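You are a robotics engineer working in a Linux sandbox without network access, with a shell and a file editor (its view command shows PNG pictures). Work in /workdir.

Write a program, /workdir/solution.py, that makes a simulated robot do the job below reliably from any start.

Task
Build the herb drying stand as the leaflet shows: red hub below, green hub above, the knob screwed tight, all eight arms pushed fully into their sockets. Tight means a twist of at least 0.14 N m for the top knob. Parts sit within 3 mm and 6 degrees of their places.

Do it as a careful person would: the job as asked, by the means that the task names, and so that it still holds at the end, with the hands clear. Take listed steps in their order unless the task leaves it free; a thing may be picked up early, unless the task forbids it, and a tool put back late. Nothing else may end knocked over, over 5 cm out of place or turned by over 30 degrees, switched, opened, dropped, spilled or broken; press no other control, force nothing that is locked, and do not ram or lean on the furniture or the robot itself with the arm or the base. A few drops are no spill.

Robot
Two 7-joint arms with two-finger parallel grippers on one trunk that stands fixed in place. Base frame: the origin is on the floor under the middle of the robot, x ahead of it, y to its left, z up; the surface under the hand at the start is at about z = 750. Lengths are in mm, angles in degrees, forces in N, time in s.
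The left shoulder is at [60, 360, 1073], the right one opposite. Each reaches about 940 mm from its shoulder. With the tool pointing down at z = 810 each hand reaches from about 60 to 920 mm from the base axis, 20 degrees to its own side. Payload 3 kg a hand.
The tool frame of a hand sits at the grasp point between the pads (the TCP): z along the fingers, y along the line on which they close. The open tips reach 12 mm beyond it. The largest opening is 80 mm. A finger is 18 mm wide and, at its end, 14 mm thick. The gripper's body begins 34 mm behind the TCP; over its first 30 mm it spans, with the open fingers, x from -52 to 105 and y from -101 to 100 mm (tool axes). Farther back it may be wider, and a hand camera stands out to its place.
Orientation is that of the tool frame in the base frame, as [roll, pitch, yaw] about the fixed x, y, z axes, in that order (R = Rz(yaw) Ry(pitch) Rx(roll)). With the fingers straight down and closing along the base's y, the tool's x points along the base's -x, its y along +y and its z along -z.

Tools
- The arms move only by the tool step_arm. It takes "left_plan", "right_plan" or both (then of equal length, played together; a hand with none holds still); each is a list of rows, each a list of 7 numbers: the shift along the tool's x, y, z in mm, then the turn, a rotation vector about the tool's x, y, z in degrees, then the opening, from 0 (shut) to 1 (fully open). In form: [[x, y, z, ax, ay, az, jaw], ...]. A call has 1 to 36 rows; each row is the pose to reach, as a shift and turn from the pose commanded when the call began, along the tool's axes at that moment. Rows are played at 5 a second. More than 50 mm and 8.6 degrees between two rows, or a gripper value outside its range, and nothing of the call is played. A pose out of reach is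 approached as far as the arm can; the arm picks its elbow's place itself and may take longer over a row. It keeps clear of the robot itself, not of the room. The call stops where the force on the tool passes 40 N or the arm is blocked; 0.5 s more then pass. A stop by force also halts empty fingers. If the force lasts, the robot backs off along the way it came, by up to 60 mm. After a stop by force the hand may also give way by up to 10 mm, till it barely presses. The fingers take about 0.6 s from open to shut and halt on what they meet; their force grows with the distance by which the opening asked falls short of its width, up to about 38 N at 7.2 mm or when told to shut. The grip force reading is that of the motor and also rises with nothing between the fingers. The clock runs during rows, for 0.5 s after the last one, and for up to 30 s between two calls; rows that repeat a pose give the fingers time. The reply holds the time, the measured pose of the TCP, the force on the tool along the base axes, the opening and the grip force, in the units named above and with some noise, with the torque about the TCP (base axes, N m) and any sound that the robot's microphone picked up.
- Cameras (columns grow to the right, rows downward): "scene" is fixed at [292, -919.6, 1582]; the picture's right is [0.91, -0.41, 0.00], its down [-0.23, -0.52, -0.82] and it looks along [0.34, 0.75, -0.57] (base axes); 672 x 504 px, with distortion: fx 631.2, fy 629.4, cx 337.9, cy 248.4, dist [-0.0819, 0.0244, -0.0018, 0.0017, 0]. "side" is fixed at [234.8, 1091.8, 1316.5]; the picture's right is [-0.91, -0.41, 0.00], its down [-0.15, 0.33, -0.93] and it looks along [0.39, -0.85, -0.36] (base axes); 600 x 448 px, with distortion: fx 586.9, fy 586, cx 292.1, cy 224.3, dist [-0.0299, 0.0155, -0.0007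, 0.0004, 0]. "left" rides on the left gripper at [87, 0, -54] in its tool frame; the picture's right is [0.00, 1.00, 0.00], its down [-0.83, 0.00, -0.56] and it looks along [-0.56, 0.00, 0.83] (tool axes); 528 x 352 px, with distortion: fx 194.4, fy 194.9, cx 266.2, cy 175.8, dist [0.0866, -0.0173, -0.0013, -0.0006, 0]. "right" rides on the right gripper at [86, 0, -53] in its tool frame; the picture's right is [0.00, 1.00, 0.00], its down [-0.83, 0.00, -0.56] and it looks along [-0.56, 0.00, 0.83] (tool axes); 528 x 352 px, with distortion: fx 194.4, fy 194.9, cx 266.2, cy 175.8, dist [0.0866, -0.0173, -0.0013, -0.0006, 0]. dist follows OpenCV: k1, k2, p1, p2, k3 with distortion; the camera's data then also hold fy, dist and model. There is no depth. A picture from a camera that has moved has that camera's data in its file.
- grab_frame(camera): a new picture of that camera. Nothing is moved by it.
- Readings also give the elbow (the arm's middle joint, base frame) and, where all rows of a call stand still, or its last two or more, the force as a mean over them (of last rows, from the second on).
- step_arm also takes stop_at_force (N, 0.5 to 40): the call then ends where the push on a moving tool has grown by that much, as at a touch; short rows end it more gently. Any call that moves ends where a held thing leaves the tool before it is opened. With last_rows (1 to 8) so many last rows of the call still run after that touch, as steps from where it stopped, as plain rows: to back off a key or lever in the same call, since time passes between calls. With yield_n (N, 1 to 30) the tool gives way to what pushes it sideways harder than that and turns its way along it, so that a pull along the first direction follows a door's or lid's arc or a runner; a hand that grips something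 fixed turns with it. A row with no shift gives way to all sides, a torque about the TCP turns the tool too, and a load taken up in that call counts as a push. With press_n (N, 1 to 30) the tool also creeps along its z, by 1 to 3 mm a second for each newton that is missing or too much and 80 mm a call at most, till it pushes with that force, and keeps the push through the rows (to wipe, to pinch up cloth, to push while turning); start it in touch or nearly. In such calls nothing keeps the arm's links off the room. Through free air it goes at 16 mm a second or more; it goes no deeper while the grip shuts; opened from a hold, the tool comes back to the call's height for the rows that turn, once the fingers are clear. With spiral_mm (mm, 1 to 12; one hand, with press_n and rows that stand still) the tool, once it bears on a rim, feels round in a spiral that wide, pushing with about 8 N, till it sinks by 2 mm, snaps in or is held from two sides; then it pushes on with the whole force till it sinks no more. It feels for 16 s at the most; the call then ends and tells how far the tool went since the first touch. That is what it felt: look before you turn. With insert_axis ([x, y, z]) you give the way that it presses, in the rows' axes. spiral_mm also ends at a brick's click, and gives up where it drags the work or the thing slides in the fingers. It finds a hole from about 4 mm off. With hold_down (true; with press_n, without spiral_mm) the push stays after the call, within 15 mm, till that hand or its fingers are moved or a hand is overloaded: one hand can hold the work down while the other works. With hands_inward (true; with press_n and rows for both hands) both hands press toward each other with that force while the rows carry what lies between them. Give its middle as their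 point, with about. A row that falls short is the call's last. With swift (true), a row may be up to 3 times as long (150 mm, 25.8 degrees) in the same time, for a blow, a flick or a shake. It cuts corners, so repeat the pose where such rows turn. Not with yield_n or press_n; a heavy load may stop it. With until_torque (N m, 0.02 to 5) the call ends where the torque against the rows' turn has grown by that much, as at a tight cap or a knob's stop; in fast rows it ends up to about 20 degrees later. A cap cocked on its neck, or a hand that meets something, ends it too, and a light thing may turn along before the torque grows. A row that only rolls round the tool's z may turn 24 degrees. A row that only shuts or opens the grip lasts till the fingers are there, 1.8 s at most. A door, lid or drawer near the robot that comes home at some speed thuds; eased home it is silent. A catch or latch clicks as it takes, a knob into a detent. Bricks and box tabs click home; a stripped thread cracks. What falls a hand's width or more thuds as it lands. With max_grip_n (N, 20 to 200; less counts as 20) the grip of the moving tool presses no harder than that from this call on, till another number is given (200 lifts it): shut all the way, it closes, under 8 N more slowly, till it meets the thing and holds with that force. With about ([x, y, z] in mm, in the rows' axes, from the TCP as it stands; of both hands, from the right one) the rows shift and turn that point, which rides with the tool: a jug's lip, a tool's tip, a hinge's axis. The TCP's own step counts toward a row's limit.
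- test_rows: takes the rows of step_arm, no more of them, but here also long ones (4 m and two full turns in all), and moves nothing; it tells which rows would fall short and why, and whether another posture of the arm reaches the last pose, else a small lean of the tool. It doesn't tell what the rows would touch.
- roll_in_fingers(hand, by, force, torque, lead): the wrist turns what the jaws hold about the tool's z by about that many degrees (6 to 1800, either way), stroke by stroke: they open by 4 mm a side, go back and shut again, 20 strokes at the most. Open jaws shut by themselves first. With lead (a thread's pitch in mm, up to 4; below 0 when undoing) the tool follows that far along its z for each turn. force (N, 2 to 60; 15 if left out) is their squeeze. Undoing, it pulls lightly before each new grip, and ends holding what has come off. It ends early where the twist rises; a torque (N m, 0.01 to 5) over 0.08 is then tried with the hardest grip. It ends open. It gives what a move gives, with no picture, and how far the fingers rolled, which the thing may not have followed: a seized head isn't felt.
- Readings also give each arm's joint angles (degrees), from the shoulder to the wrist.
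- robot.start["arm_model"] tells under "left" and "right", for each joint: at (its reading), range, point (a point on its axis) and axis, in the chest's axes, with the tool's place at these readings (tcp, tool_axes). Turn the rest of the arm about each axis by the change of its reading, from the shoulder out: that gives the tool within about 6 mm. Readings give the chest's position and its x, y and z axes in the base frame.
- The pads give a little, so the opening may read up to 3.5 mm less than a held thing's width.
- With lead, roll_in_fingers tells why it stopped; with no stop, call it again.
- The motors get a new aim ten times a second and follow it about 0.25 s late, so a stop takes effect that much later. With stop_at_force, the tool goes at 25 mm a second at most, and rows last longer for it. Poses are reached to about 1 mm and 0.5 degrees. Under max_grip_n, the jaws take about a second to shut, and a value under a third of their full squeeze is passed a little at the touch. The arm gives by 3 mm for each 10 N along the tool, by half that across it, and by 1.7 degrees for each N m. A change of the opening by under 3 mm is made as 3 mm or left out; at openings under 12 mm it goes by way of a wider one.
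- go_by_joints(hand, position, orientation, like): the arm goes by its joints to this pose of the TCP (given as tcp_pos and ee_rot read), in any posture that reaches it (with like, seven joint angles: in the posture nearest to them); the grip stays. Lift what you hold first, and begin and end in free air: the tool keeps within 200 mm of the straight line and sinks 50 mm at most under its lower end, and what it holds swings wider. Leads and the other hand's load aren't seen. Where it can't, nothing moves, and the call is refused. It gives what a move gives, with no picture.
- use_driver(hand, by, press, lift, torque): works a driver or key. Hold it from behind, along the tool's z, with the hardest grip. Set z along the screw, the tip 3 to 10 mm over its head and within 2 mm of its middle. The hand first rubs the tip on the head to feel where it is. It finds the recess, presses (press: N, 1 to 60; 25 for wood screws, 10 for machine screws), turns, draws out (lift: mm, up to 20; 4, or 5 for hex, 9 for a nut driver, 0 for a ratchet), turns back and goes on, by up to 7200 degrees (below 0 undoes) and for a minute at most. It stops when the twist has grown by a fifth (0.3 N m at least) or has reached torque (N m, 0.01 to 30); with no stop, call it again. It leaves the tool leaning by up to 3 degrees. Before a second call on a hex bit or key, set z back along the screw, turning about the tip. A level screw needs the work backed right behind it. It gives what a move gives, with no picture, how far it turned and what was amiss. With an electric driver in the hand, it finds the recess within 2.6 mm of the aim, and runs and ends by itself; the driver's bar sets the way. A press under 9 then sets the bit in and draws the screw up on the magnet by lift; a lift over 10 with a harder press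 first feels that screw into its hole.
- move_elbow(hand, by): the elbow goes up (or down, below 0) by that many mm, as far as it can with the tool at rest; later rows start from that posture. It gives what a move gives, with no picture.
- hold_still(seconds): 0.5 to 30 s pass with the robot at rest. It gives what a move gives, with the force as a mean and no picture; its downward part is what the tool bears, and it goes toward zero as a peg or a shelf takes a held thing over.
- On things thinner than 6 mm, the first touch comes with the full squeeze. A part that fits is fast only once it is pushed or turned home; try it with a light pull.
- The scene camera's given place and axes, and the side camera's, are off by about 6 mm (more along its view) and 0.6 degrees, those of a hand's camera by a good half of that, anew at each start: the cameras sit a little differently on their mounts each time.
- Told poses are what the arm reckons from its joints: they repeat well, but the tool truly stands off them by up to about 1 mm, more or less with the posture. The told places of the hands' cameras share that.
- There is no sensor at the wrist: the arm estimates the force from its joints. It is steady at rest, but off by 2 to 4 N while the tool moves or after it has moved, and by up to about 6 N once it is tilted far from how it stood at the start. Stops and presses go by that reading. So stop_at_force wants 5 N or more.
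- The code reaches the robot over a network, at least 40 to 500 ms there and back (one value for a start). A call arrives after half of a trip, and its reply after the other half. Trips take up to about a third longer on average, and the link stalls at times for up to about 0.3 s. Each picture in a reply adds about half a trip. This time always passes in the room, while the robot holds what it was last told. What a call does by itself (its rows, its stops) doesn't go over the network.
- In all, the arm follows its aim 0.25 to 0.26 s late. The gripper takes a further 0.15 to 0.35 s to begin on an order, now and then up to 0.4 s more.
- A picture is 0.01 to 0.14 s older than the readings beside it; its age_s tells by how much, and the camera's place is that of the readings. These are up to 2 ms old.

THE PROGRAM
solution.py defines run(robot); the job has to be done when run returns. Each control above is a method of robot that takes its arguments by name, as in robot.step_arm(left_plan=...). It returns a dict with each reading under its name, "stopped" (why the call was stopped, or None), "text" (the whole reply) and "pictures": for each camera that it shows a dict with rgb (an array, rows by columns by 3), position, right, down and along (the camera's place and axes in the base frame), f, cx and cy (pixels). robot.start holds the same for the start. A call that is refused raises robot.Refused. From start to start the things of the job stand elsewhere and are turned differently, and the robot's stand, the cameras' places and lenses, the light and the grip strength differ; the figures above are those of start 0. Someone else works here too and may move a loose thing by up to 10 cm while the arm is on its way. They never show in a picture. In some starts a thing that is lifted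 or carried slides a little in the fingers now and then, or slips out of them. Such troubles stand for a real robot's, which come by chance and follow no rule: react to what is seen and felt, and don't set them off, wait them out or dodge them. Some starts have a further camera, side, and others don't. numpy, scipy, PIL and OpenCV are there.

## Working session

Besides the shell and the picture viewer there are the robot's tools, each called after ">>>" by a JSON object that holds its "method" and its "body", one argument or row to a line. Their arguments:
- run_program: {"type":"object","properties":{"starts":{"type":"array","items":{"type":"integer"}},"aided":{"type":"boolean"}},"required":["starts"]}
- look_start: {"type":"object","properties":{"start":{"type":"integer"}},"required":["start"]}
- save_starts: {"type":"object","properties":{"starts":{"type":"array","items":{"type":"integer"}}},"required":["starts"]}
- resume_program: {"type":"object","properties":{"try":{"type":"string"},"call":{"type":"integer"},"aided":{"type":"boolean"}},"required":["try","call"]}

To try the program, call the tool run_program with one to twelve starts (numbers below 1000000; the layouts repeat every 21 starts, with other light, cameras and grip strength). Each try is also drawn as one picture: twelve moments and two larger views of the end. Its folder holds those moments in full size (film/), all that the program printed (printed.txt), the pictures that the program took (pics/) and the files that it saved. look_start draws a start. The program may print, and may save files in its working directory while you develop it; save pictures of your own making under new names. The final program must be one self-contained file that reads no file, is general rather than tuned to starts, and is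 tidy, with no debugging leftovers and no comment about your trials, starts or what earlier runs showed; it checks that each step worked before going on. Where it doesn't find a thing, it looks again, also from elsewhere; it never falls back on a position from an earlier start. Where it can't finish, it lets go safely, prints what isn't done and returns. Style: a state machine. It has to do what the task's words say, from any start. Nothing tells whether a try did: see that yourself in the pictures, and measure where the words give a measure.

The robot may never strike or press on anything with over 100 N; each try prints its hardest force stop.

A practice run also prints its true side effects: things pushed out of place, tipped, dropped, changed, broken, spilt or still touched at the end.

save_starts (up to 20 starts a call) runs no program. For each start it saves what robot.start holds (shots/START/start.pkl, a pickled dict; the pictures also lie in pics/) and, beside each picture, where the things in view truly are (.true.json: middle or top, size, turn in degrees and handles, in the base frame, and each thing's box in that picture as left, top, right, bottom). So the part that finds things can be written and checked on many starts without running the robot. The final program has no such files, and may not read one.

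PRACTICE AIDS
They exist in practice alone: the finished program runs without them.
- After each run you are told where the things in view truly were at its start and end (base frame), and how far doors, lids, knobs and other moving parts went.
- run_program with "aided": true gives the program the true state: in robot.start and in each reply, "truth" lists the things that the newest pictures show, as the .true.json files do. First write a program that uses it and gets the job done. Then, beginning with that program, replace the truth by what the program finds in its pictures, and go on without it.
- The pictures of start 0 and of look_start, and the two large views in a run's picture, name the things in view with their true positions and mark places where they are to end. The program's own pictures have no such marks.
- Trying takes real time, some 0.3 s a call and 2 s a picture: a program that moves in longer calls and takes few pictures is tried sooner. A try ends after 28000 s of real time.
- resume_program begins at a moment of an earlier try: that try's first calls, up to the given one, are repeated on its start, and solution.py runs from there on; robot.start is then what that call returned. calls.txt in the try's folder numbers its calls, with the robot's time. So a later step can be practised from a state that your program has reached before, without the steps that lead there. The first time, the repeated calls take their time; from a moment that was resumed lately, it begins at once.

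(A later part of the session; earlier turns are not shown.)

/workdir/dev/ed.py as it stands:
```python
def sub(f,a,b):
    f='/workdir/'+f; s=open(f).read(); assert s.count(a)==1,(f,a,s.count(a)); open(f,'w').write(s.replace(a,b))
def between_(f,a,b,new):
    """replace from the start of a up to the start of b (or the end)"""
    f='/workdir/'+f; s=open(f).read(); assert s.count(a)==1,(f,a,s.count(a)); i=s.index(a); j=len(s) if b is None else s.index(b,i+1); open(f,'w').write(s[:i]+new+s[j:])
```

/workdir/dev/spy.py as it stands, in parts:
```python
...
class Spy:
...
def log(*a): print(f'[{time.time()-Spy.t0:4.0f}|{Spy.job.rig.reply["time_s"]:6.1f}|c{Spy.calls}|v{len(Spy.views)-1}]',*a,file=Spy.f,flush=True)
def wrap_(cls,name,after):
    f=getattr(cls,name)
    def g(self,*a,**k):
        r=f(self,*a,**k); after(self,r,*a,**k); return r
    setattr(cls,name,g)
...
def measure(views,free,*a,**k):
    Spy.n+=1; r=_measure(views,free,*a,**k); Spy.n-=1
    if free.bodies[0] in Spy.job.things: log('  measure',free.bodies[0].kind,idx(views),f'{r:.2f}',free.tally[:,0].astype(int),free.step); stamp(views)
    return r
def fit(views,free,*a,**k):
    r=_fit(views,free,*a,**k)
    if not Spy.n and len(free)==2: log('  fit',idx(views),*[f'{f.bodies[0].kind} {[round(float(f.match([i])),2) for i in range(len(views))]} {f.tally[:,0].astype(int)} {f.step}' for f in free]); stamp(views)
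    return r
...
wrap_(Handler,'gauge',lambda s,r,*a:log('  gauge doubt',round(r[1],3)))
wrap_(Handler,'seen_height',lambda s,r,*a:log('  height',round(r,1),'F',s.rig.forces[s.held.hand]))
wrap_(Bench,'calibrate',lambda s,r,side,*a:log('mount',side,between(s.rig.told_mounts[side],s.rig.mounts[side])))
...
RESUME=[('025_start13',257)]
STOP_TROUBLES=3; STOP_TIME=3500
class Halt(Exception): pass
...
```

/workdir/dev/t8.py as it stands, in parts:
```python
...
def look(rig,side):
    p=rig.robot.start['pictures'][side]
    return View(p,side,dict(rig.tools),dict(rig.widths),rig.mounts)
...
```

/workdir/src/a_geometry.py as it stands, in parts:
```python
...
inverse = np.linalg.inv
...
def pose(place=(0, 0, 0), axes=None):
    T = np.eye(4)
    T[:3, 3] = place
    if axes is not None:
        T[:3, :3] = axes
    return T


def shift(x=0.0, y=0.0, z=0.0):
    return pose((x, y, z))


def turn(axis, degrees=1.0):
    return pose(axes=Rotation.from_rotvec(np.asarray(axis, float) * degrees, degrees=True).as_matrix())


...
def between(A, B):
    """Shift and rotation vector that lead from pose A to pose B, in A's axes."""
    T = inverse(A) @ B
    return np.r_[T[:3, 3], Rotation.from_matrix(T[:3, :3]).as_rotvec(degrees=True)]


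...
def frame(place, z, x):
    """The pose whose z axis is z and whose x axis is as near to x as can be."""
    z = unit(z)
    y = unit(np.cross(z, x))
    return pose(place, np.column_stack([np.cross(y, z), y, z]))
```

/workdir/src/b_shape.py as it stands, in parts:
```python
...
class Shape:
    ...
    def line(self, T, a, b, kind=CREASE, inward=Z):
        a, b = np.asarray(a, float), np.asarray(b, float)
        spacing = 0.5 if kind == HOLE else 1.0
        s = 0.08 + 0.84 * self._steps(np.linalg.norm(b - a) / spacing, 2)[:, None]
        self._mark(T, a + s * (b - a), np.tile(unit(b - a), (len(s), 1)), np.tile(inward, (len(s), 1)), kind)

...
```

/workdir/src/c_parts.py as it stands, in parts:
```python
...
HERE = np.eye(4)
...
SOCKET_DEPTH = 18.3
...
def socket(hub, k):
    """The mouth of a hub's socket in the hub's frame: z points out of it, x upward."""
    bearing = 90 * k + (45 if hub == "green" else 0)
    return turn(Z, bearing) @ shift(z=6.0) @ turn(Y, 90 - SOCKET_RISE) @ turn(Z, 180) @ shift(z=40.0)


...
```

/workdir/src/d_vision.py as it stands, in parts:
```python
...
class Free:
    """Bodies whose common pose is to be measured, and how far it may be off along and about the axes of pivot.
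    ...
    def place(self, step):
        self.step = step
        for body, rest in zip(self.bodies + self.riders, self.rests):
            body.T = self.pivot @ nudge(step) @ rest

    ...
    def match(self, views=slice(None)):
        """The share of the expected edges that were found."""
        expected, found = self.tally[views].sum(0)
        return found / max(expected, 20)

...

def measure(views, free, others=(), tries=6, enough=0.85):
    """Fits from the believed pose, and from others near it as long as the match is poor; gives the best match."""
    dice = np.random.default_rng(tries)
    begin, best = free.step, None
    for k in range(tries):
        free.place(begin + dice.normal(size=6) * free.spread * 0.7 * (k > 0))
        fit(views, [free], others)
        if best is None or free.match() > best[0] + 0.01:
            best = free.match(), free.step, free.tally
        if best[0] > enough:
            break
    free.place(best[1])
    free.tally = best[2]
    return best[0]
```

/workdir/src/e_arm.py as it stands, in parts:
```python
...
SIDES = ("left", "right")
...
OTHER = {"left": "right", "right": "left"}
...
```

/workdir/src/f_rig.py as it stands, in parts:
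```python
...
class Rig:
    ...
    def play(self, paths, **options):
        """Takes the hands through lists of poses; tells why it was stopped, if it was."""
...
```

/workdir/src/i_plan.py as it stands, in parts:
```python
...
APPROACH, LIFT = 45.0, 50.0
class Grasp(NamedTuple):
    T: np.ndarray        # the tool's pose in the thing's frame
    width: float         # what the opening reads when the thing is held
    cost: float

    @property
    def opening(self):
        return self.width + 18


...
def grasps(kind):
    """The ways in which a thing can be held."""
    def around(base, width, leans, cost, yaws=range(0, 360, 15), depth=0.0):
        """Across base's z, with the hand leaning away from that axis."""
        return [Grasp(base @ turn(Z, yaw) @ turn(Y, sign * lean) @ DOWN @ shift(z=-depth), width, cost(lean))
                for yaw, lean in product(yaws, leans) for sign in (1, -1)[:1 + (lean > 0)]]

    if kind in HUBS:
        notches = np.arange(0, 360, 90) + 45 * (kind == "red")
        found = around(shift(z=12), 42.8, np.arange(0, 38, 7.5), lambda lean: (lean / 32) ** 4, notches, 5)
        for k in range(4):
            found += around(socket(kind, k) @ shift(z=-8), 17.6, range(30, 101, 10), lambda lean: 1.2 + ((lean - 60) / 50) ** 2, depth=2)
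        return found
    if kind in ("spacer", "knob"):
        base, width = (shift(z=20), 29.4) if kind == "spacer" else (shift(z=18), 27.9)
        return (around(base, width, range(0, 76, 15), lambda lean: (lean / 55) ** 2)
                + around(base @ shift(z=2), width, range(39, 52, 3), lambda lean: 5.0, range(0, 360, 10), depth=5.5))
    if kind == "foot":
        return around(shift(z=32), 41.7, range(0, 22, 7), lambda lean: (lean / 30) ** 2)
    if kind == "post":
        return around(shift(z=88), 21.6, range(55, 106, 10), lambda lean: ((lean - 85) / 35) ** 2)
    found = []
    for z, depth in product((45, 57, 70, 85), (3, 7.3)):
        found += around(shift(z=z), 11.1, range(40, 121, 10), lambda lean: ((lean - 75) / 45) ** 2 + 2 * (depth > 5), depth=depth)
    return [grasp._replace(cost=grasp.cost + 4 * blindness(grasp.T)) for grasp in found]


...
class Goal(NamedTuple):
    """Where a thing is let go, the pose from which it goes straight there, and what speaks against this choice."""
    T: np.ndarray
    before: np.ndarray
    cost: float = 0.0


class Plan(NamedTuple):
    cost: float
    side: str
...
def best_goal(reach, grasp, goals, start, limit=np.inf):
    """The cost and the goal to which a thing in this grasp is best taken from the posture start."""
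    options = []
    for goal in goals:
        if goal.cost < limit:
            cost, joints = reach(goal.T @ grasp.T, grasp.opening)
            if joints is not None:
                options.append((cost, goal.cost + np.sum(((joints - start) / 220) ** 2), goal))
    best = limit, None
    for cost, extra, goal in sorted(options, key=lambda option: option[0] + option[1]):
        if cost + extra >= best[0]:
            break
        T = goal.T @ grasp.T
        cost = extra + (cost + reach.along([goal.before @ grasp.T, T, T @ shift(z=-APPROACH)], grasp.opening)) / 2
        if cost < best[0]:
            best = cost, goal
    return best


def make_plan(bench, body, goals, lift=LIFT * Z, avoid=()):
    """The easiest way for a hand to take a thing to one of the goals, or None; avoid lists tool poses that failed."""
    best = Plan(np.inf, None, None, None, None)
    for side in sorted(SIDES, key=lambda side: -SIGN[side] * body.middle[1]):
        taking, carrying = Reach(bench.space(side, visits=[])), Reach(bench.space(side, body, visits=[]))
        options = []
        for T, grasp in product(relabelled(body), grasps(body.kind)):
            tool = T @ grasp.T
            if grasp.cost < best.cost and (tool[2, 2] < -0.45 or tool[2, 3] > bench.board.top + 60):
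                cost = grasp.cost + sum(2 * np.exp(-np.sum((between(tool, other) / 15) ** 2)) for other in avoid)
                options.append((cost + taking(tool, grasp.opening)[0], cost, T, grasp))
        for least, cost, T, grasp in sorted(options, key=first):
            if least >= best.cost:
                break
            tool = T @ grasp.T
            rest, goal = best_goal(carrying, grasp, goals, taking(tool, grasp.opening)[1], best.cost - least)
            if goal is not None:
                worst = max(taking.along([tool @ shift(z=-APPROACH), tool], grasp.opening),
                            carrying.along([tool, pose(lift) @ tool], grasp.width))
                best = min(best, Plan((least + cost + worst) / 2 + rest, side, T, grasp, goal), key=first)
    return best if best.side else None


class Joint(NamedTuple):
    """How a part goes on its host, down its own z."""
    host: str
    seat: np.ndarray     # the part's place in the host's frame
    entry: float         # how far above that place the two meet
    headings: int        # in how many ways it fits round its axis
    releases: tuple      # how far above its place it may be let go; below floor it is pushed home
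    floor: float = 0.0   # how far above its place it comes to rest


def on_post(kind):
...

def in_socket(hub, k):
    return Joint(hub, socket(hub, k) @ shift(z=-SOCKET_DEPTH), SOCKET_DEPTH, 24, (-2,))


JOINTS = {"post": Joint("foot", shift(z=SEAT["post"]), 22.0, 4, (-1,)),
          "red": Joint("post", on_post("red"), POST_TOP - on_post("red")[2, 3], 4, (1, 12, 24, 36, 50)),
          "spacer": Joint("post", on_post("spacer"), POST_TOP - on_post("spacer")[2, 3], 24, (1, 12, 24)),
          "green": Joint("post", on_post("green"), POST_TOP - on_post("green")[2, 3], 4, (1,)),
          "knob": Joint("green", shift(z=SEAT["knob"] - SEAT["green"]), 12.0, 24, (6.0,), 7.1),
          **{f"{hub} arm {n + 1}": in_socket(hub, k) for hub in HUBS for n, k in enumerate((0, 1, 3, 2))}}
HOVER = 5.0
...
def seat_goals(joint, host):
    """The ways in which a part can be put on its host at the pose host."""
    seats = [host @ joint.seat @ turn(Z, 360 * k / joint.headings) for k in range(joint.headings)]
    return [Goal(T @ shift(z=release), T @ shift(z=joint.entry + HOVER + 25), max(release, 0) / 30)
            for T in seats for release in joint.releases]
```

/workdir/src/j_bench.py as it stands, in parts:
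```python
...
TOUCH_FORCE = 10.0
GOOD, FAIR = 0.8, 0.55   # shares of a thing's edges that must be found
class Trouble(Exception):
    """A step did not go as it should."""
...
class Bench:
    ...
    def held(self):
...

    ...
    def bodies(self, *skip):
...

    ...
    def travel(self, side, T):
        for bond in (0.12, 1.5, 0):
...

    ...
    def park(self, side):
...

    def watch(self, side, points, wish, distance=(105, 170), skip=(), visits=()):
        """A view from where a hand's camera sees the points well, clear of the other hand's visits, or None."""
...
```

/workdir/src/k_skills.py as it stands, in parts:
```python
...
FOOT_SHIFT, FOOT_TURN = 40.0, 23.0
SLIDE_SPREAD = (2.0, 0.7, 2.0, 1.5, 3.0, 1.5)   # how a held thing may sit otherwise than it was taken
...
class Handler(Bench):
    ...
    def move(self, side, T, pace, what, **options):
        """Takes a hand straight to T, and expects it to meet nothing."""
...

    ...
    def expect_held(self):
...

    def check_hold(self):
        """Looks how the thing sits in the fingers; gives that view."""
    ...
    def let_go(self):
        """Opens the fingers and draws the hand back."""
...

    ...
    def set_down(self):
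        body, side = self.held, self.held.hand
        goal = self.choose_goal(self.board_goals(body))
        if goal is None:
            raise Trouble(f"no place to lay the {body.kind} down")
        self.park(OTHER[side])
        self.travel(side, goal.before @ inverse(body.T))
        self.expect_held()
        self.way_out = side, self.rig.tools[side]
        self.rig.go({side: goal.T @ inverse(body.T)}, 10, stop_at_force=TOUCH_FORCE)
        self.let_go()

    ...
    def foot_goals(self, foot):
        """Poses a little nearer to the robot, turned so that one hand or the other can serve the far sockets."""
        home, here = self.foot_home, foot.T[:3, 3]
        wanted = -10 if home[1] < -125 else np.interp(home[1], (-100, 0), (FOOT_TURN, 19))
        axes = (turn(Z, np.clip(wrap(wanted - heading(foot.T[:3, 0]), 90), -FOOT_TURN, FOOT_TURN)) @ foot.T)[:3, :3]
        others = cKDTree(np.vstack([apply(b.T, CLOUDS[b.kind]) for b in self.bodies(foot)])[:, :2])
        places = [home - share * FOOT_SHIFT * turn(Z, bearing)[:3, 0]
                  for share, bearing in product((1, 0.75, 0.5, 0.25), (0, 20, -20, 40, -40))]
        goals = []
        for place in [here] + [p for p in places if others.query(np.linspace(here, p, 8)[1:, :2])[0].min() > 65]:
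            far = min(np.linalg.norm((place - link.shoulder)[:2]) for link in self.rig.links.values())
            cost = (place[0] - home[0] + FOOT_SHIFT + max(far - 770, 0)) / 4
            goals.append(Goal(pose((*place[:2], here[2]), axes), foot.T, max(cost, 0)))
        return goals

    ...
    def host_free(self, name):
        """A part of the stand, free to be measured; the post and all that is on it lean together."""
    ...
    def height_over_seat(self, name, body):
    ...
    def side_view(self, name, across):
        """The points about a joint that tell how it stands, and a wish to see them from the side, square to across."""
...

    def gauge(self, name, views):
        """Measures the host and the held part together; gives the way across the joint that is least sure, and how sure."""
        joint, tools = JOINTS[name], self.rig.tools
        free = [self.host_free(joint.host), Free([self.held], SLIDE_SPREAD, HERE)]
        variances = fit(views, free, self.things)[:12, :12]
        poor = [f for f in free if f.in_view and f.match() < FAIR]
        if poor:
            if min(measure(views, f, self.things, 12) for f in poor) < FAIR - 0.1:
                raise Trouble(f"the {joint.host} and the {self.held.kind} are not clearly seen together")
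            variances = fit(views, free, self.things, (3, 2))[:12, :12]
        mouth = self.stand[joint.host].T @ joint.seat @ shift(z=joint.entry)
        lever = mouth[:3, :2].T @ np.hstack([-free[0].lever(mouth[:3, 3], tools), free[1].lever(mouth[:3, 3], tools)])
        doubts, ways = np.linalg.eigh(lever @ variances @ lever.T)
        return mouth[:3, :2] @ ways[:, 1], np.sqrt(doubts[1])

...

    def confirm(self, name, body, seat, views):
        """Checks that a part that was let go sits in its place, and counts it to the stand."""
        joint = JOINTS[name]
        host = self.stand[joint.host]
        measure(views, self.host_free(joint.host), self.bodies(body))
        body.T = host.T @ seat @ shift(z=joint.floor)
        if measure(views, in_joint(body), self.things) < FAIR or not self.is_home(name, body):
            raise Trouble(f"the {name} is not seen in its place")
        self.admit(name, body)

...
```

View /tmp/a.png

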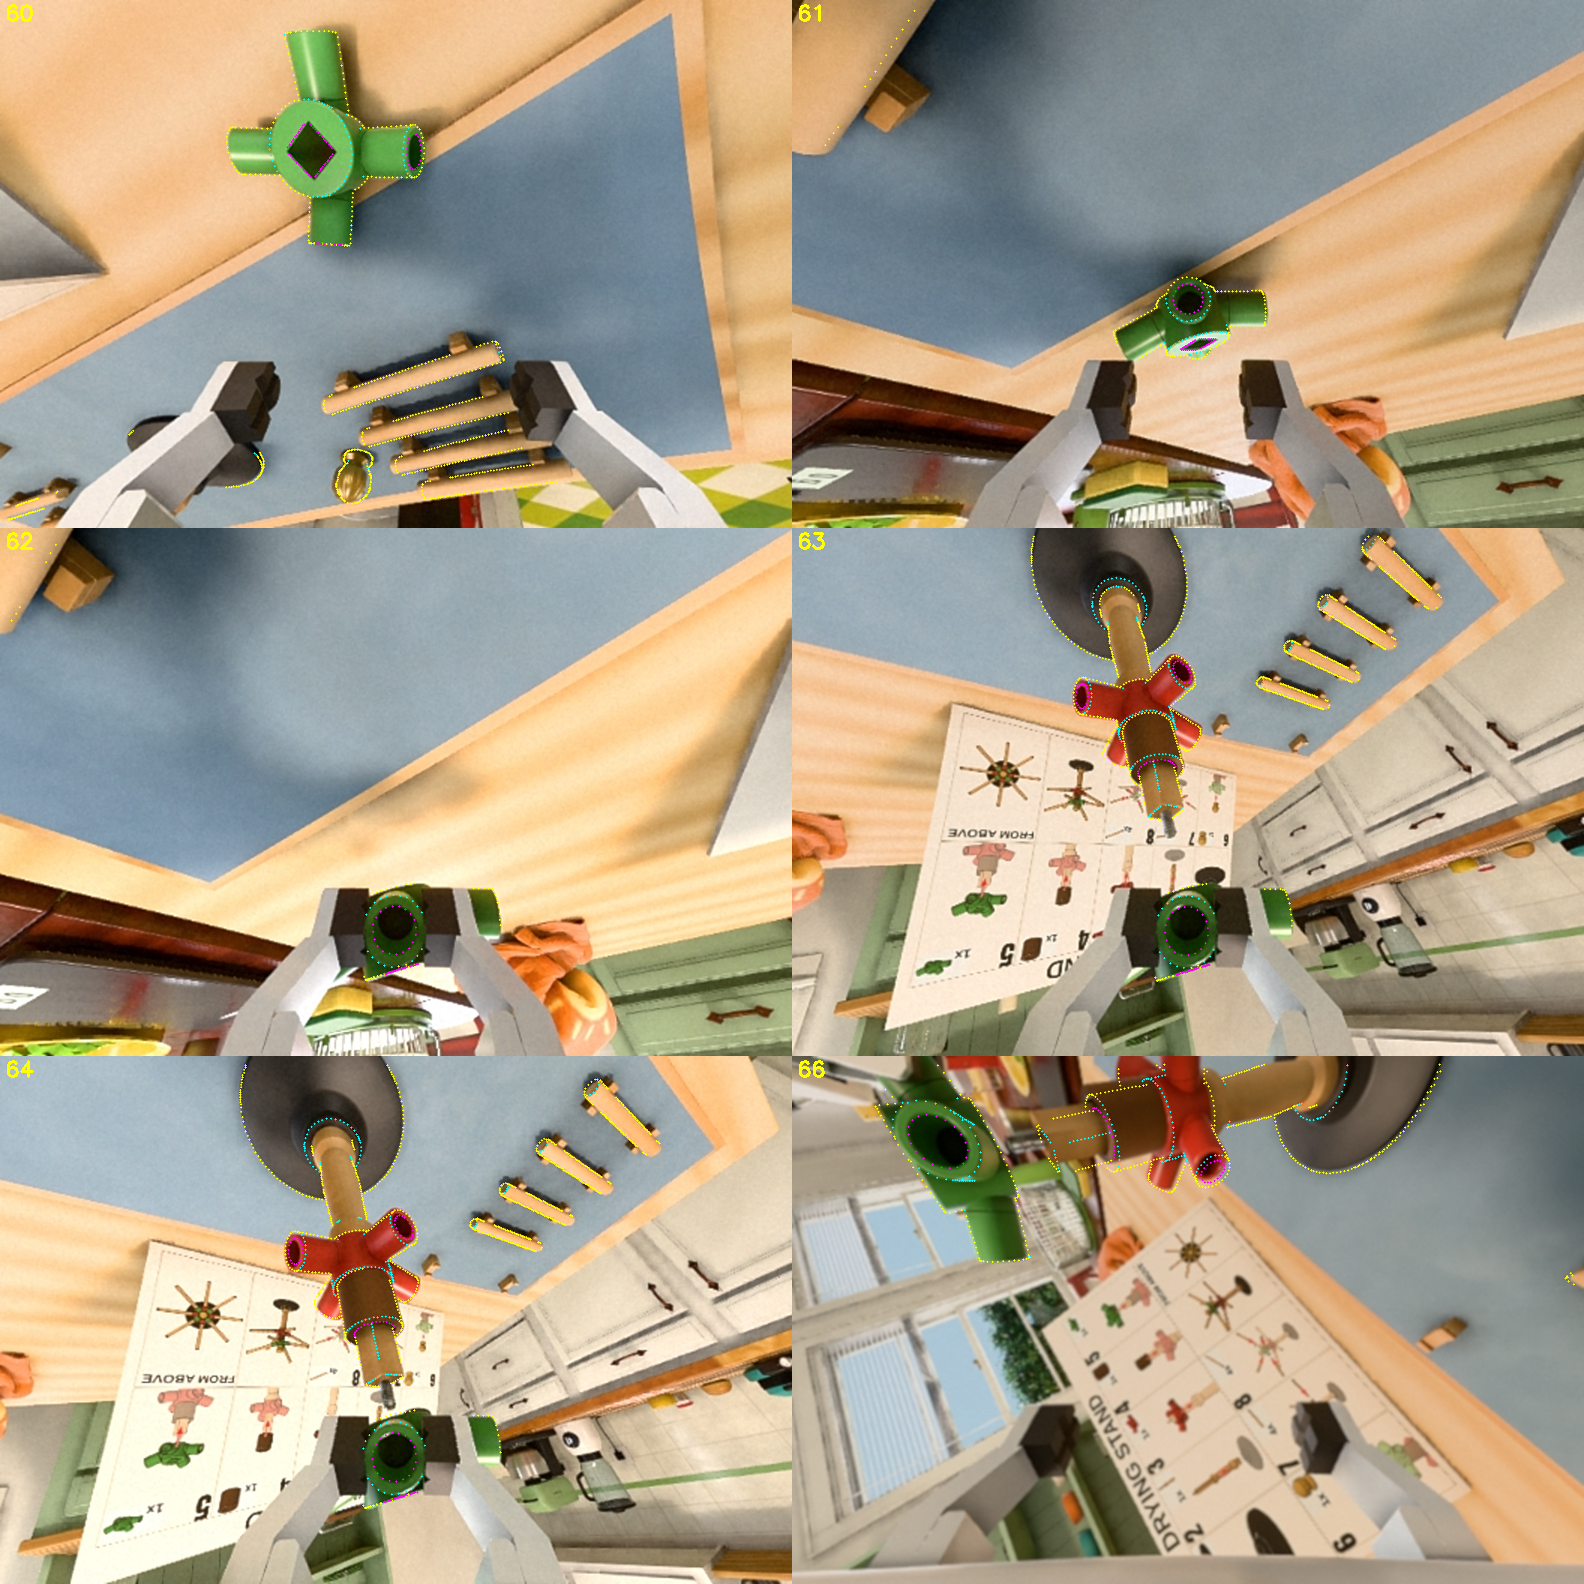

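```bash
cd /workdir; python3 - <<'E'
import sys; sys.path.insert(0,'dev')
from ed import *
between_('src/d_vision.py','def measure(views, free',None,'''def measure(views, free, others=(), tries=6, enough=0.85, hints=()):
    """Fits from the believed pose, then from the hinted steps and others near it as long as the match is poor.

    Gives the best match."""
    guesses = np.random.default_rng(tries).normal(size=(tries - 1, 6)) * free.spread * 0.7
    best = None
    for step in (free.step, *hints, *(free.step + guesses)):
        free.place(step)
        fit(views, [free], others)
        if best is None or free.match() > best[0] + 0.01:
            best = free.match(), free.step, free.tally
        if best[0] > enough:
            break
    free.place(best[1])
    free.tally = best[2]
    return best[0]
''')
sub('src/i_plan.py','''    cost: float

    @property
    def opening''','''    cost: float
    firm: bool = True    # whether it will do for fitting the thing to another

    @property
    def opening''')
between_('src/i_plan.py','''        found = around(shift(z=12), 42.8''','''    if kind in ("spacer", "knob"):
        base''','''        found = around(shift(z=12), 42.8, np.arange(0, 38, 7.5), lambda lean: (lean / 32) ** 4, notches, 5)
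        for tube in (socket(kind, k) @ shift(z=-8) for k in range(4)):
            loose = around(tube, 17.6, range(30, 101, 10), lambda lean: 1.2 + ((lean - 60) / 50) ** 2, depth=2)
            found += [grasp._replace(firm=False) for grasp in loose]
        return found
''')
sub('src/i_plan.py','''    cost: float = 0.0


class Plan''','''    cost: float = 0.0
    is_joint: bool = False


class Plan''')
sub('src/i_plan.py','''            if grasp.cost < best.cost and (tool[2, 2] < -0.45 or tool[2, 3] > bench.board.top + 60):''','''            steep = tool[2, 2] < -0.45 or tool[2, 3] > bench.board.top + 60
            if steep and grasp.cost < best.cost and (grasp.firm or not any(goal.is_joint for goal in goals)):''')
sub('src/i_plan.py','''        if goal.cost < limit:''','''        if goal.cost < limit and (grasp.firm or not goal.is_joint):''')
sub('src/i_plan.py','''max(release, 0) / 30)''','''max(release, 0) / 30, True)''')
sub('src/i_plan.py','''    floor: float = 0.0   # how far above its place it comes to rest
''','''    floor: float = 0.0   # how far above its place it comes to rest
    aim: float = 0.0     # how far beside the axis, along the seat's x, it is brought to the host
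''')
sub('src/i_plan.py','''def in_socket(hub, k):
    return Joint(hub, socket(hub, k) @ shift(z=-SOCKET_DEPTH), SOCKET_DEPTH, 24, (-2,))''','''def in_socket(hub, k):
    """An arm is aimed high: a stand that gives way to it lifts the socket, and so toward the arm's line."""
    return Joint(hub, socket(hub, k) @ shift(z=-SOCKET_DEPTH), SOCKET_DEPTH, 24, (-2,), aim=2.0)''')
sub('src/k_skills.py','''        wanted = -10 if home[1] < -125 else np.interp(home[1], (-100, 0), (FOOT_TURN, 19))
''','''        wanted = FOOT_TURN if home[1] > 20 else np.interp(home[1], (-150, -50), (-14, -19))
''')
between_('src/k_skills.py','    def gauge(self, name, views):','    def confirm(self','''    def leans(self, name, free):
        """Steps by which a host may have leaned away from a push along its joint, or to either side."""
        joint = JOINTS[name]
        way = frame(self.stand["foot"].T[:3, 3], Z, 1e-3 * X - (self.stand[joint.host].T @ joint.seat)[:3, 2])
        edge = way @ shift(x=25)
        tilts = product((0, 0.8, -0.8), (0.7, 1.4, 2.1, 2.8, 0, -0.7, -1.4))
        return [between(free.pivot, edge @ turn((*tilt, 0)) @ inverse(edge) @ free.pivot) for tilt in tilts]

    def see_joint(self, name, views):
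        """Measures the host and the held part together; gives the Free of each, and their covariance if both are seen."""
        free = host, part = self.host_free(JOINTS[name].host), Free([self.held], SLIDE_SPREAD, HERE)
        hints = self.leans(name, host)
        fit(views, free, self.things, (8, 6, 4, 3, 2))
        if host.in_view and host.match() < GOOD - 0.03:
            measure(views, host, self.things, 6, GOOD - 0.03, hints)
        if part.in_view and part.match() < GOOD - 0.05:
            measure(views, part, self.things, 12, GOOD - 0.05)
        variances = fit(views, free, self.things, (3, 2))[:12, :12]
        return host, part, None if any(f.in_view and f.match() < FAIR for f in free) else variances

    def gauge(self, name, views):
        """Measures a joint before it is made; gives the way across it that is least sure, and the doubt in mm."""
        joint, tools = JOINTS[name], self.rig.tools
        host, part, variances = self.see_joint(name, views)
        if variances is None:
            raise Trouble(f"the {joint.host} and the {self.held.kind} are not clearly seen together")
        mouth = self.stand[joint.host].T @ joint.seat @ shift(z=joint.entry)
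        lever = mouth[:3, :2].T @ np.hstack([-host.lever(mouth[:3, 3], tools), part.lever(mouth[:3, 3], tools)])
        doubts, ways = np.linalg.eigh(lever @ variances @ lever.T)
        return mouth[:3, :2] @ ways[:, 1], np.sqrt(doubts[1])

    def seen_height(self, name):
        """How far over its place the held part stands by both cameras; what is believed stays as it is."""
        *free, variances = self.see_joint(name, [self.rig.look(side) for side in SIDES])
        height = np.inf if variances is None else self.height_over_seat(name, self.held)
        for f in free:
            f.place(np.zeros(6))
        return height

    def tool_at(self, name, roll, height):
        """The tool's pose that holds the part at a height over its place, rolled about the joint's axis."""
        joint = JOINTS[name]
        aside = joint.aim * np.interp(joint.entry - height, (2, 6, 10), (1, 0.4, 0.15))
        return self.stand[joint.host].T @ joint.seat @ shift(x=aside, z=height) @ roll @ inverse(self.held.T)

    def slide(self, name, roll, height):
        """Takes the held part along its joint to a height, or until it meets with force; tells if it did."""
        start = self.height_over_seat(name, self.held)
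        heights = [*np.linspace(start, height, 2 + int(abs(height - start) / 2))[1:], height]
        path = [self.tool_at(name, roll, h) for h in heights]
        stopped = self.rig.play({self.held.hand: path}, stop_at_force=TOUCH_FORCE)
        self.expect_held()
        return stopped

    def push_home(self, name, roll, release):
        """Pushes the held part into its joint, a little way at first; tells if it is seen to get there."""
        joint = JOINTS[name]

        def short_of(height):
            self.slide(name, roll, height)
            return self.seen_height(name) - max(height, joint.floor)

        begun = joint.entry - (20 if joint.host == "post" else 6)
        if begun > release and short_of(begun) > 2.8:
            return False
        short = short_of(release)
        for _ in range(2):
            if joint.aim and 0.6 < short < 5:   # the post has leaned away before the push
                release -= min(short + 1, 3)
                short = short_of(release)
        return short < (1.6 if release <= joint.floor else 3)

    def join(self, name, goal):
        """Brings the held part before its joint, lines it up by both cameras, and puts it in."""
        rig, body, joint = self.rig, self.held, JOINTS[name]
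        side, helper, host = body.hand, OTHER[body.hand], self.stand[joint.host]
        step = inverse(host.T @ joint.seat) @ goal.T
        roll, release = pose(axes=step[:3, :3]), step[2, 3]
        self.park(helper)
        self.travel(side, goal.before @ inverse(body.T))
        self.gauge(name, [self.check_hold()])
        self.way_out = side, rig.tools[side]
        hover = self.tool_at(name, roll, joint.entry + HOVER + 3)
        self.move(side, hover, 10, f"before the {joint.host}", stop_at_force=TOUCH_FORCE)
        views = [rig.look(side)]
        unsure, doubt = self.gauge(name, views)[0], np.inf
        visits = [self.tool_at(name, roll, release) @ shift(z=-back) for back in (0, APPROACH)]
        while len(views) < 3 and doubt > 0.22:
            view = self.watch(helper, *self.side_view(name, unsure), (105, 260), (host, body), visits)
            if view is None:
                break
            views.append(view)
            unsure, doubt = self.gauge(name, views)

        for attempt in range(3):
            self.slide(name, roll, joint.entry + HOVER - 2)
            self.gauge(name, (views[1:-1] if attempt == 0 else []) + [rig.look(helper), rig.look(side)])
            if self.push_home(name, roll, release):
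                break
            if self.slide(name, roll, joint.entry + HOVER + 3):
                raise Trouble(f"the {name} sticks in the {joint.host}")
        else:
            raise Trouble(f"the {name} does not go in")
        self.let_go()
        self.confirm(name, body, joint.seat @ roll, [rig.look(s) for s in SIDES])

''')
sub('src/k_skills.py','''        measure(views, self.host_free(joint.host), self.bodies(body))
''','''        free = self.host_free(joint.host)
        measure(views, free, self.bodies(body), 6, GOOD - 0.03, self.leans(name, free))
''')
sub('src/l_job.py','''        if goal is None:
            raise Trouble(f"the {name} cannot be put in as it is held")
''','''        if goal is None:
            self.set_down()
            raise Trouble(f"the {name} could not be put in as it was held")
''')
sub('dev/spy.py',"""wrap_(Handler,'seen_height',lambda s,r,*a:log('  height',round(r,1),'F',s.rig.forces[s.held.hand]))""",
"""wrap_(Handler,'seen_height',lambda s,r,name:log('  height',round(r,1),'told',round(s.height_over_seat(name,s.held),1),'F',s.rig.forces[s.held.hand]))""")
sub('dev/spy.py',"""    if not Spy.n and len(free)==2: log(""","""    if not Spy.n and len(free)==2 and a[-1]==(3,2): log(""")
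sub('dev/spy.py',"STOP_TROUBLES=3; STOP_TIME=3500","STOP_TROUBLES=5; STOP_TIME=3500")
E
python3 dev/build.py z dev/spy.py; python3 dev/names.py 2>&1 | grep -v "unused local" | head -40; for s in 0 2 3 5 7 13; do awk '/== fetch red arm 1/{exit} {print}' runs/026_start$s/log.txt | grep -E "height" | awk '{printf "%s ", $(NF>0?0:0)=="" ? "" : $0}' | grep -oE "height [-0-9.]+" | awk '{printf "%s ",$2}'; echo; done
```

```text
unused {'in_socket'}
unknown self attrs {'THICKNESS'}
unused methods {'reply'}
long [(451, 121), (536, 122), (634, 127), (635, 126), (713, 122), (737, 122), (749, 123), (792, 122), (821, 121), (959, 134), (1041, 121), (1118, 130), (1410, 131), (1420, 123), (1507, 123), (1561, 131), (1711, 122), (1887, 121), (2014, 121)]
2112 lines
14.5 -0.6 73.9 49.5 48.3 23.8 18.3 1.6 12.2 6.3 
15.2 -0.2 74.3 49.4 48.1 23.9 18.7 1.3 6.9 
15.1 -0.3 73.6 50.2 48.3 23.1 17.2 1.7 7.1 
15.0 -0.9 73.8 50.6 48.2 24.4 21.0 16.6 
14.9 0.2 73.8 50.4 47.5 24.1 17.9 1.3 6.4 
14.8 0.1 74.2 49.3 48.0 24.6 18.4 1.3 7.3 
```

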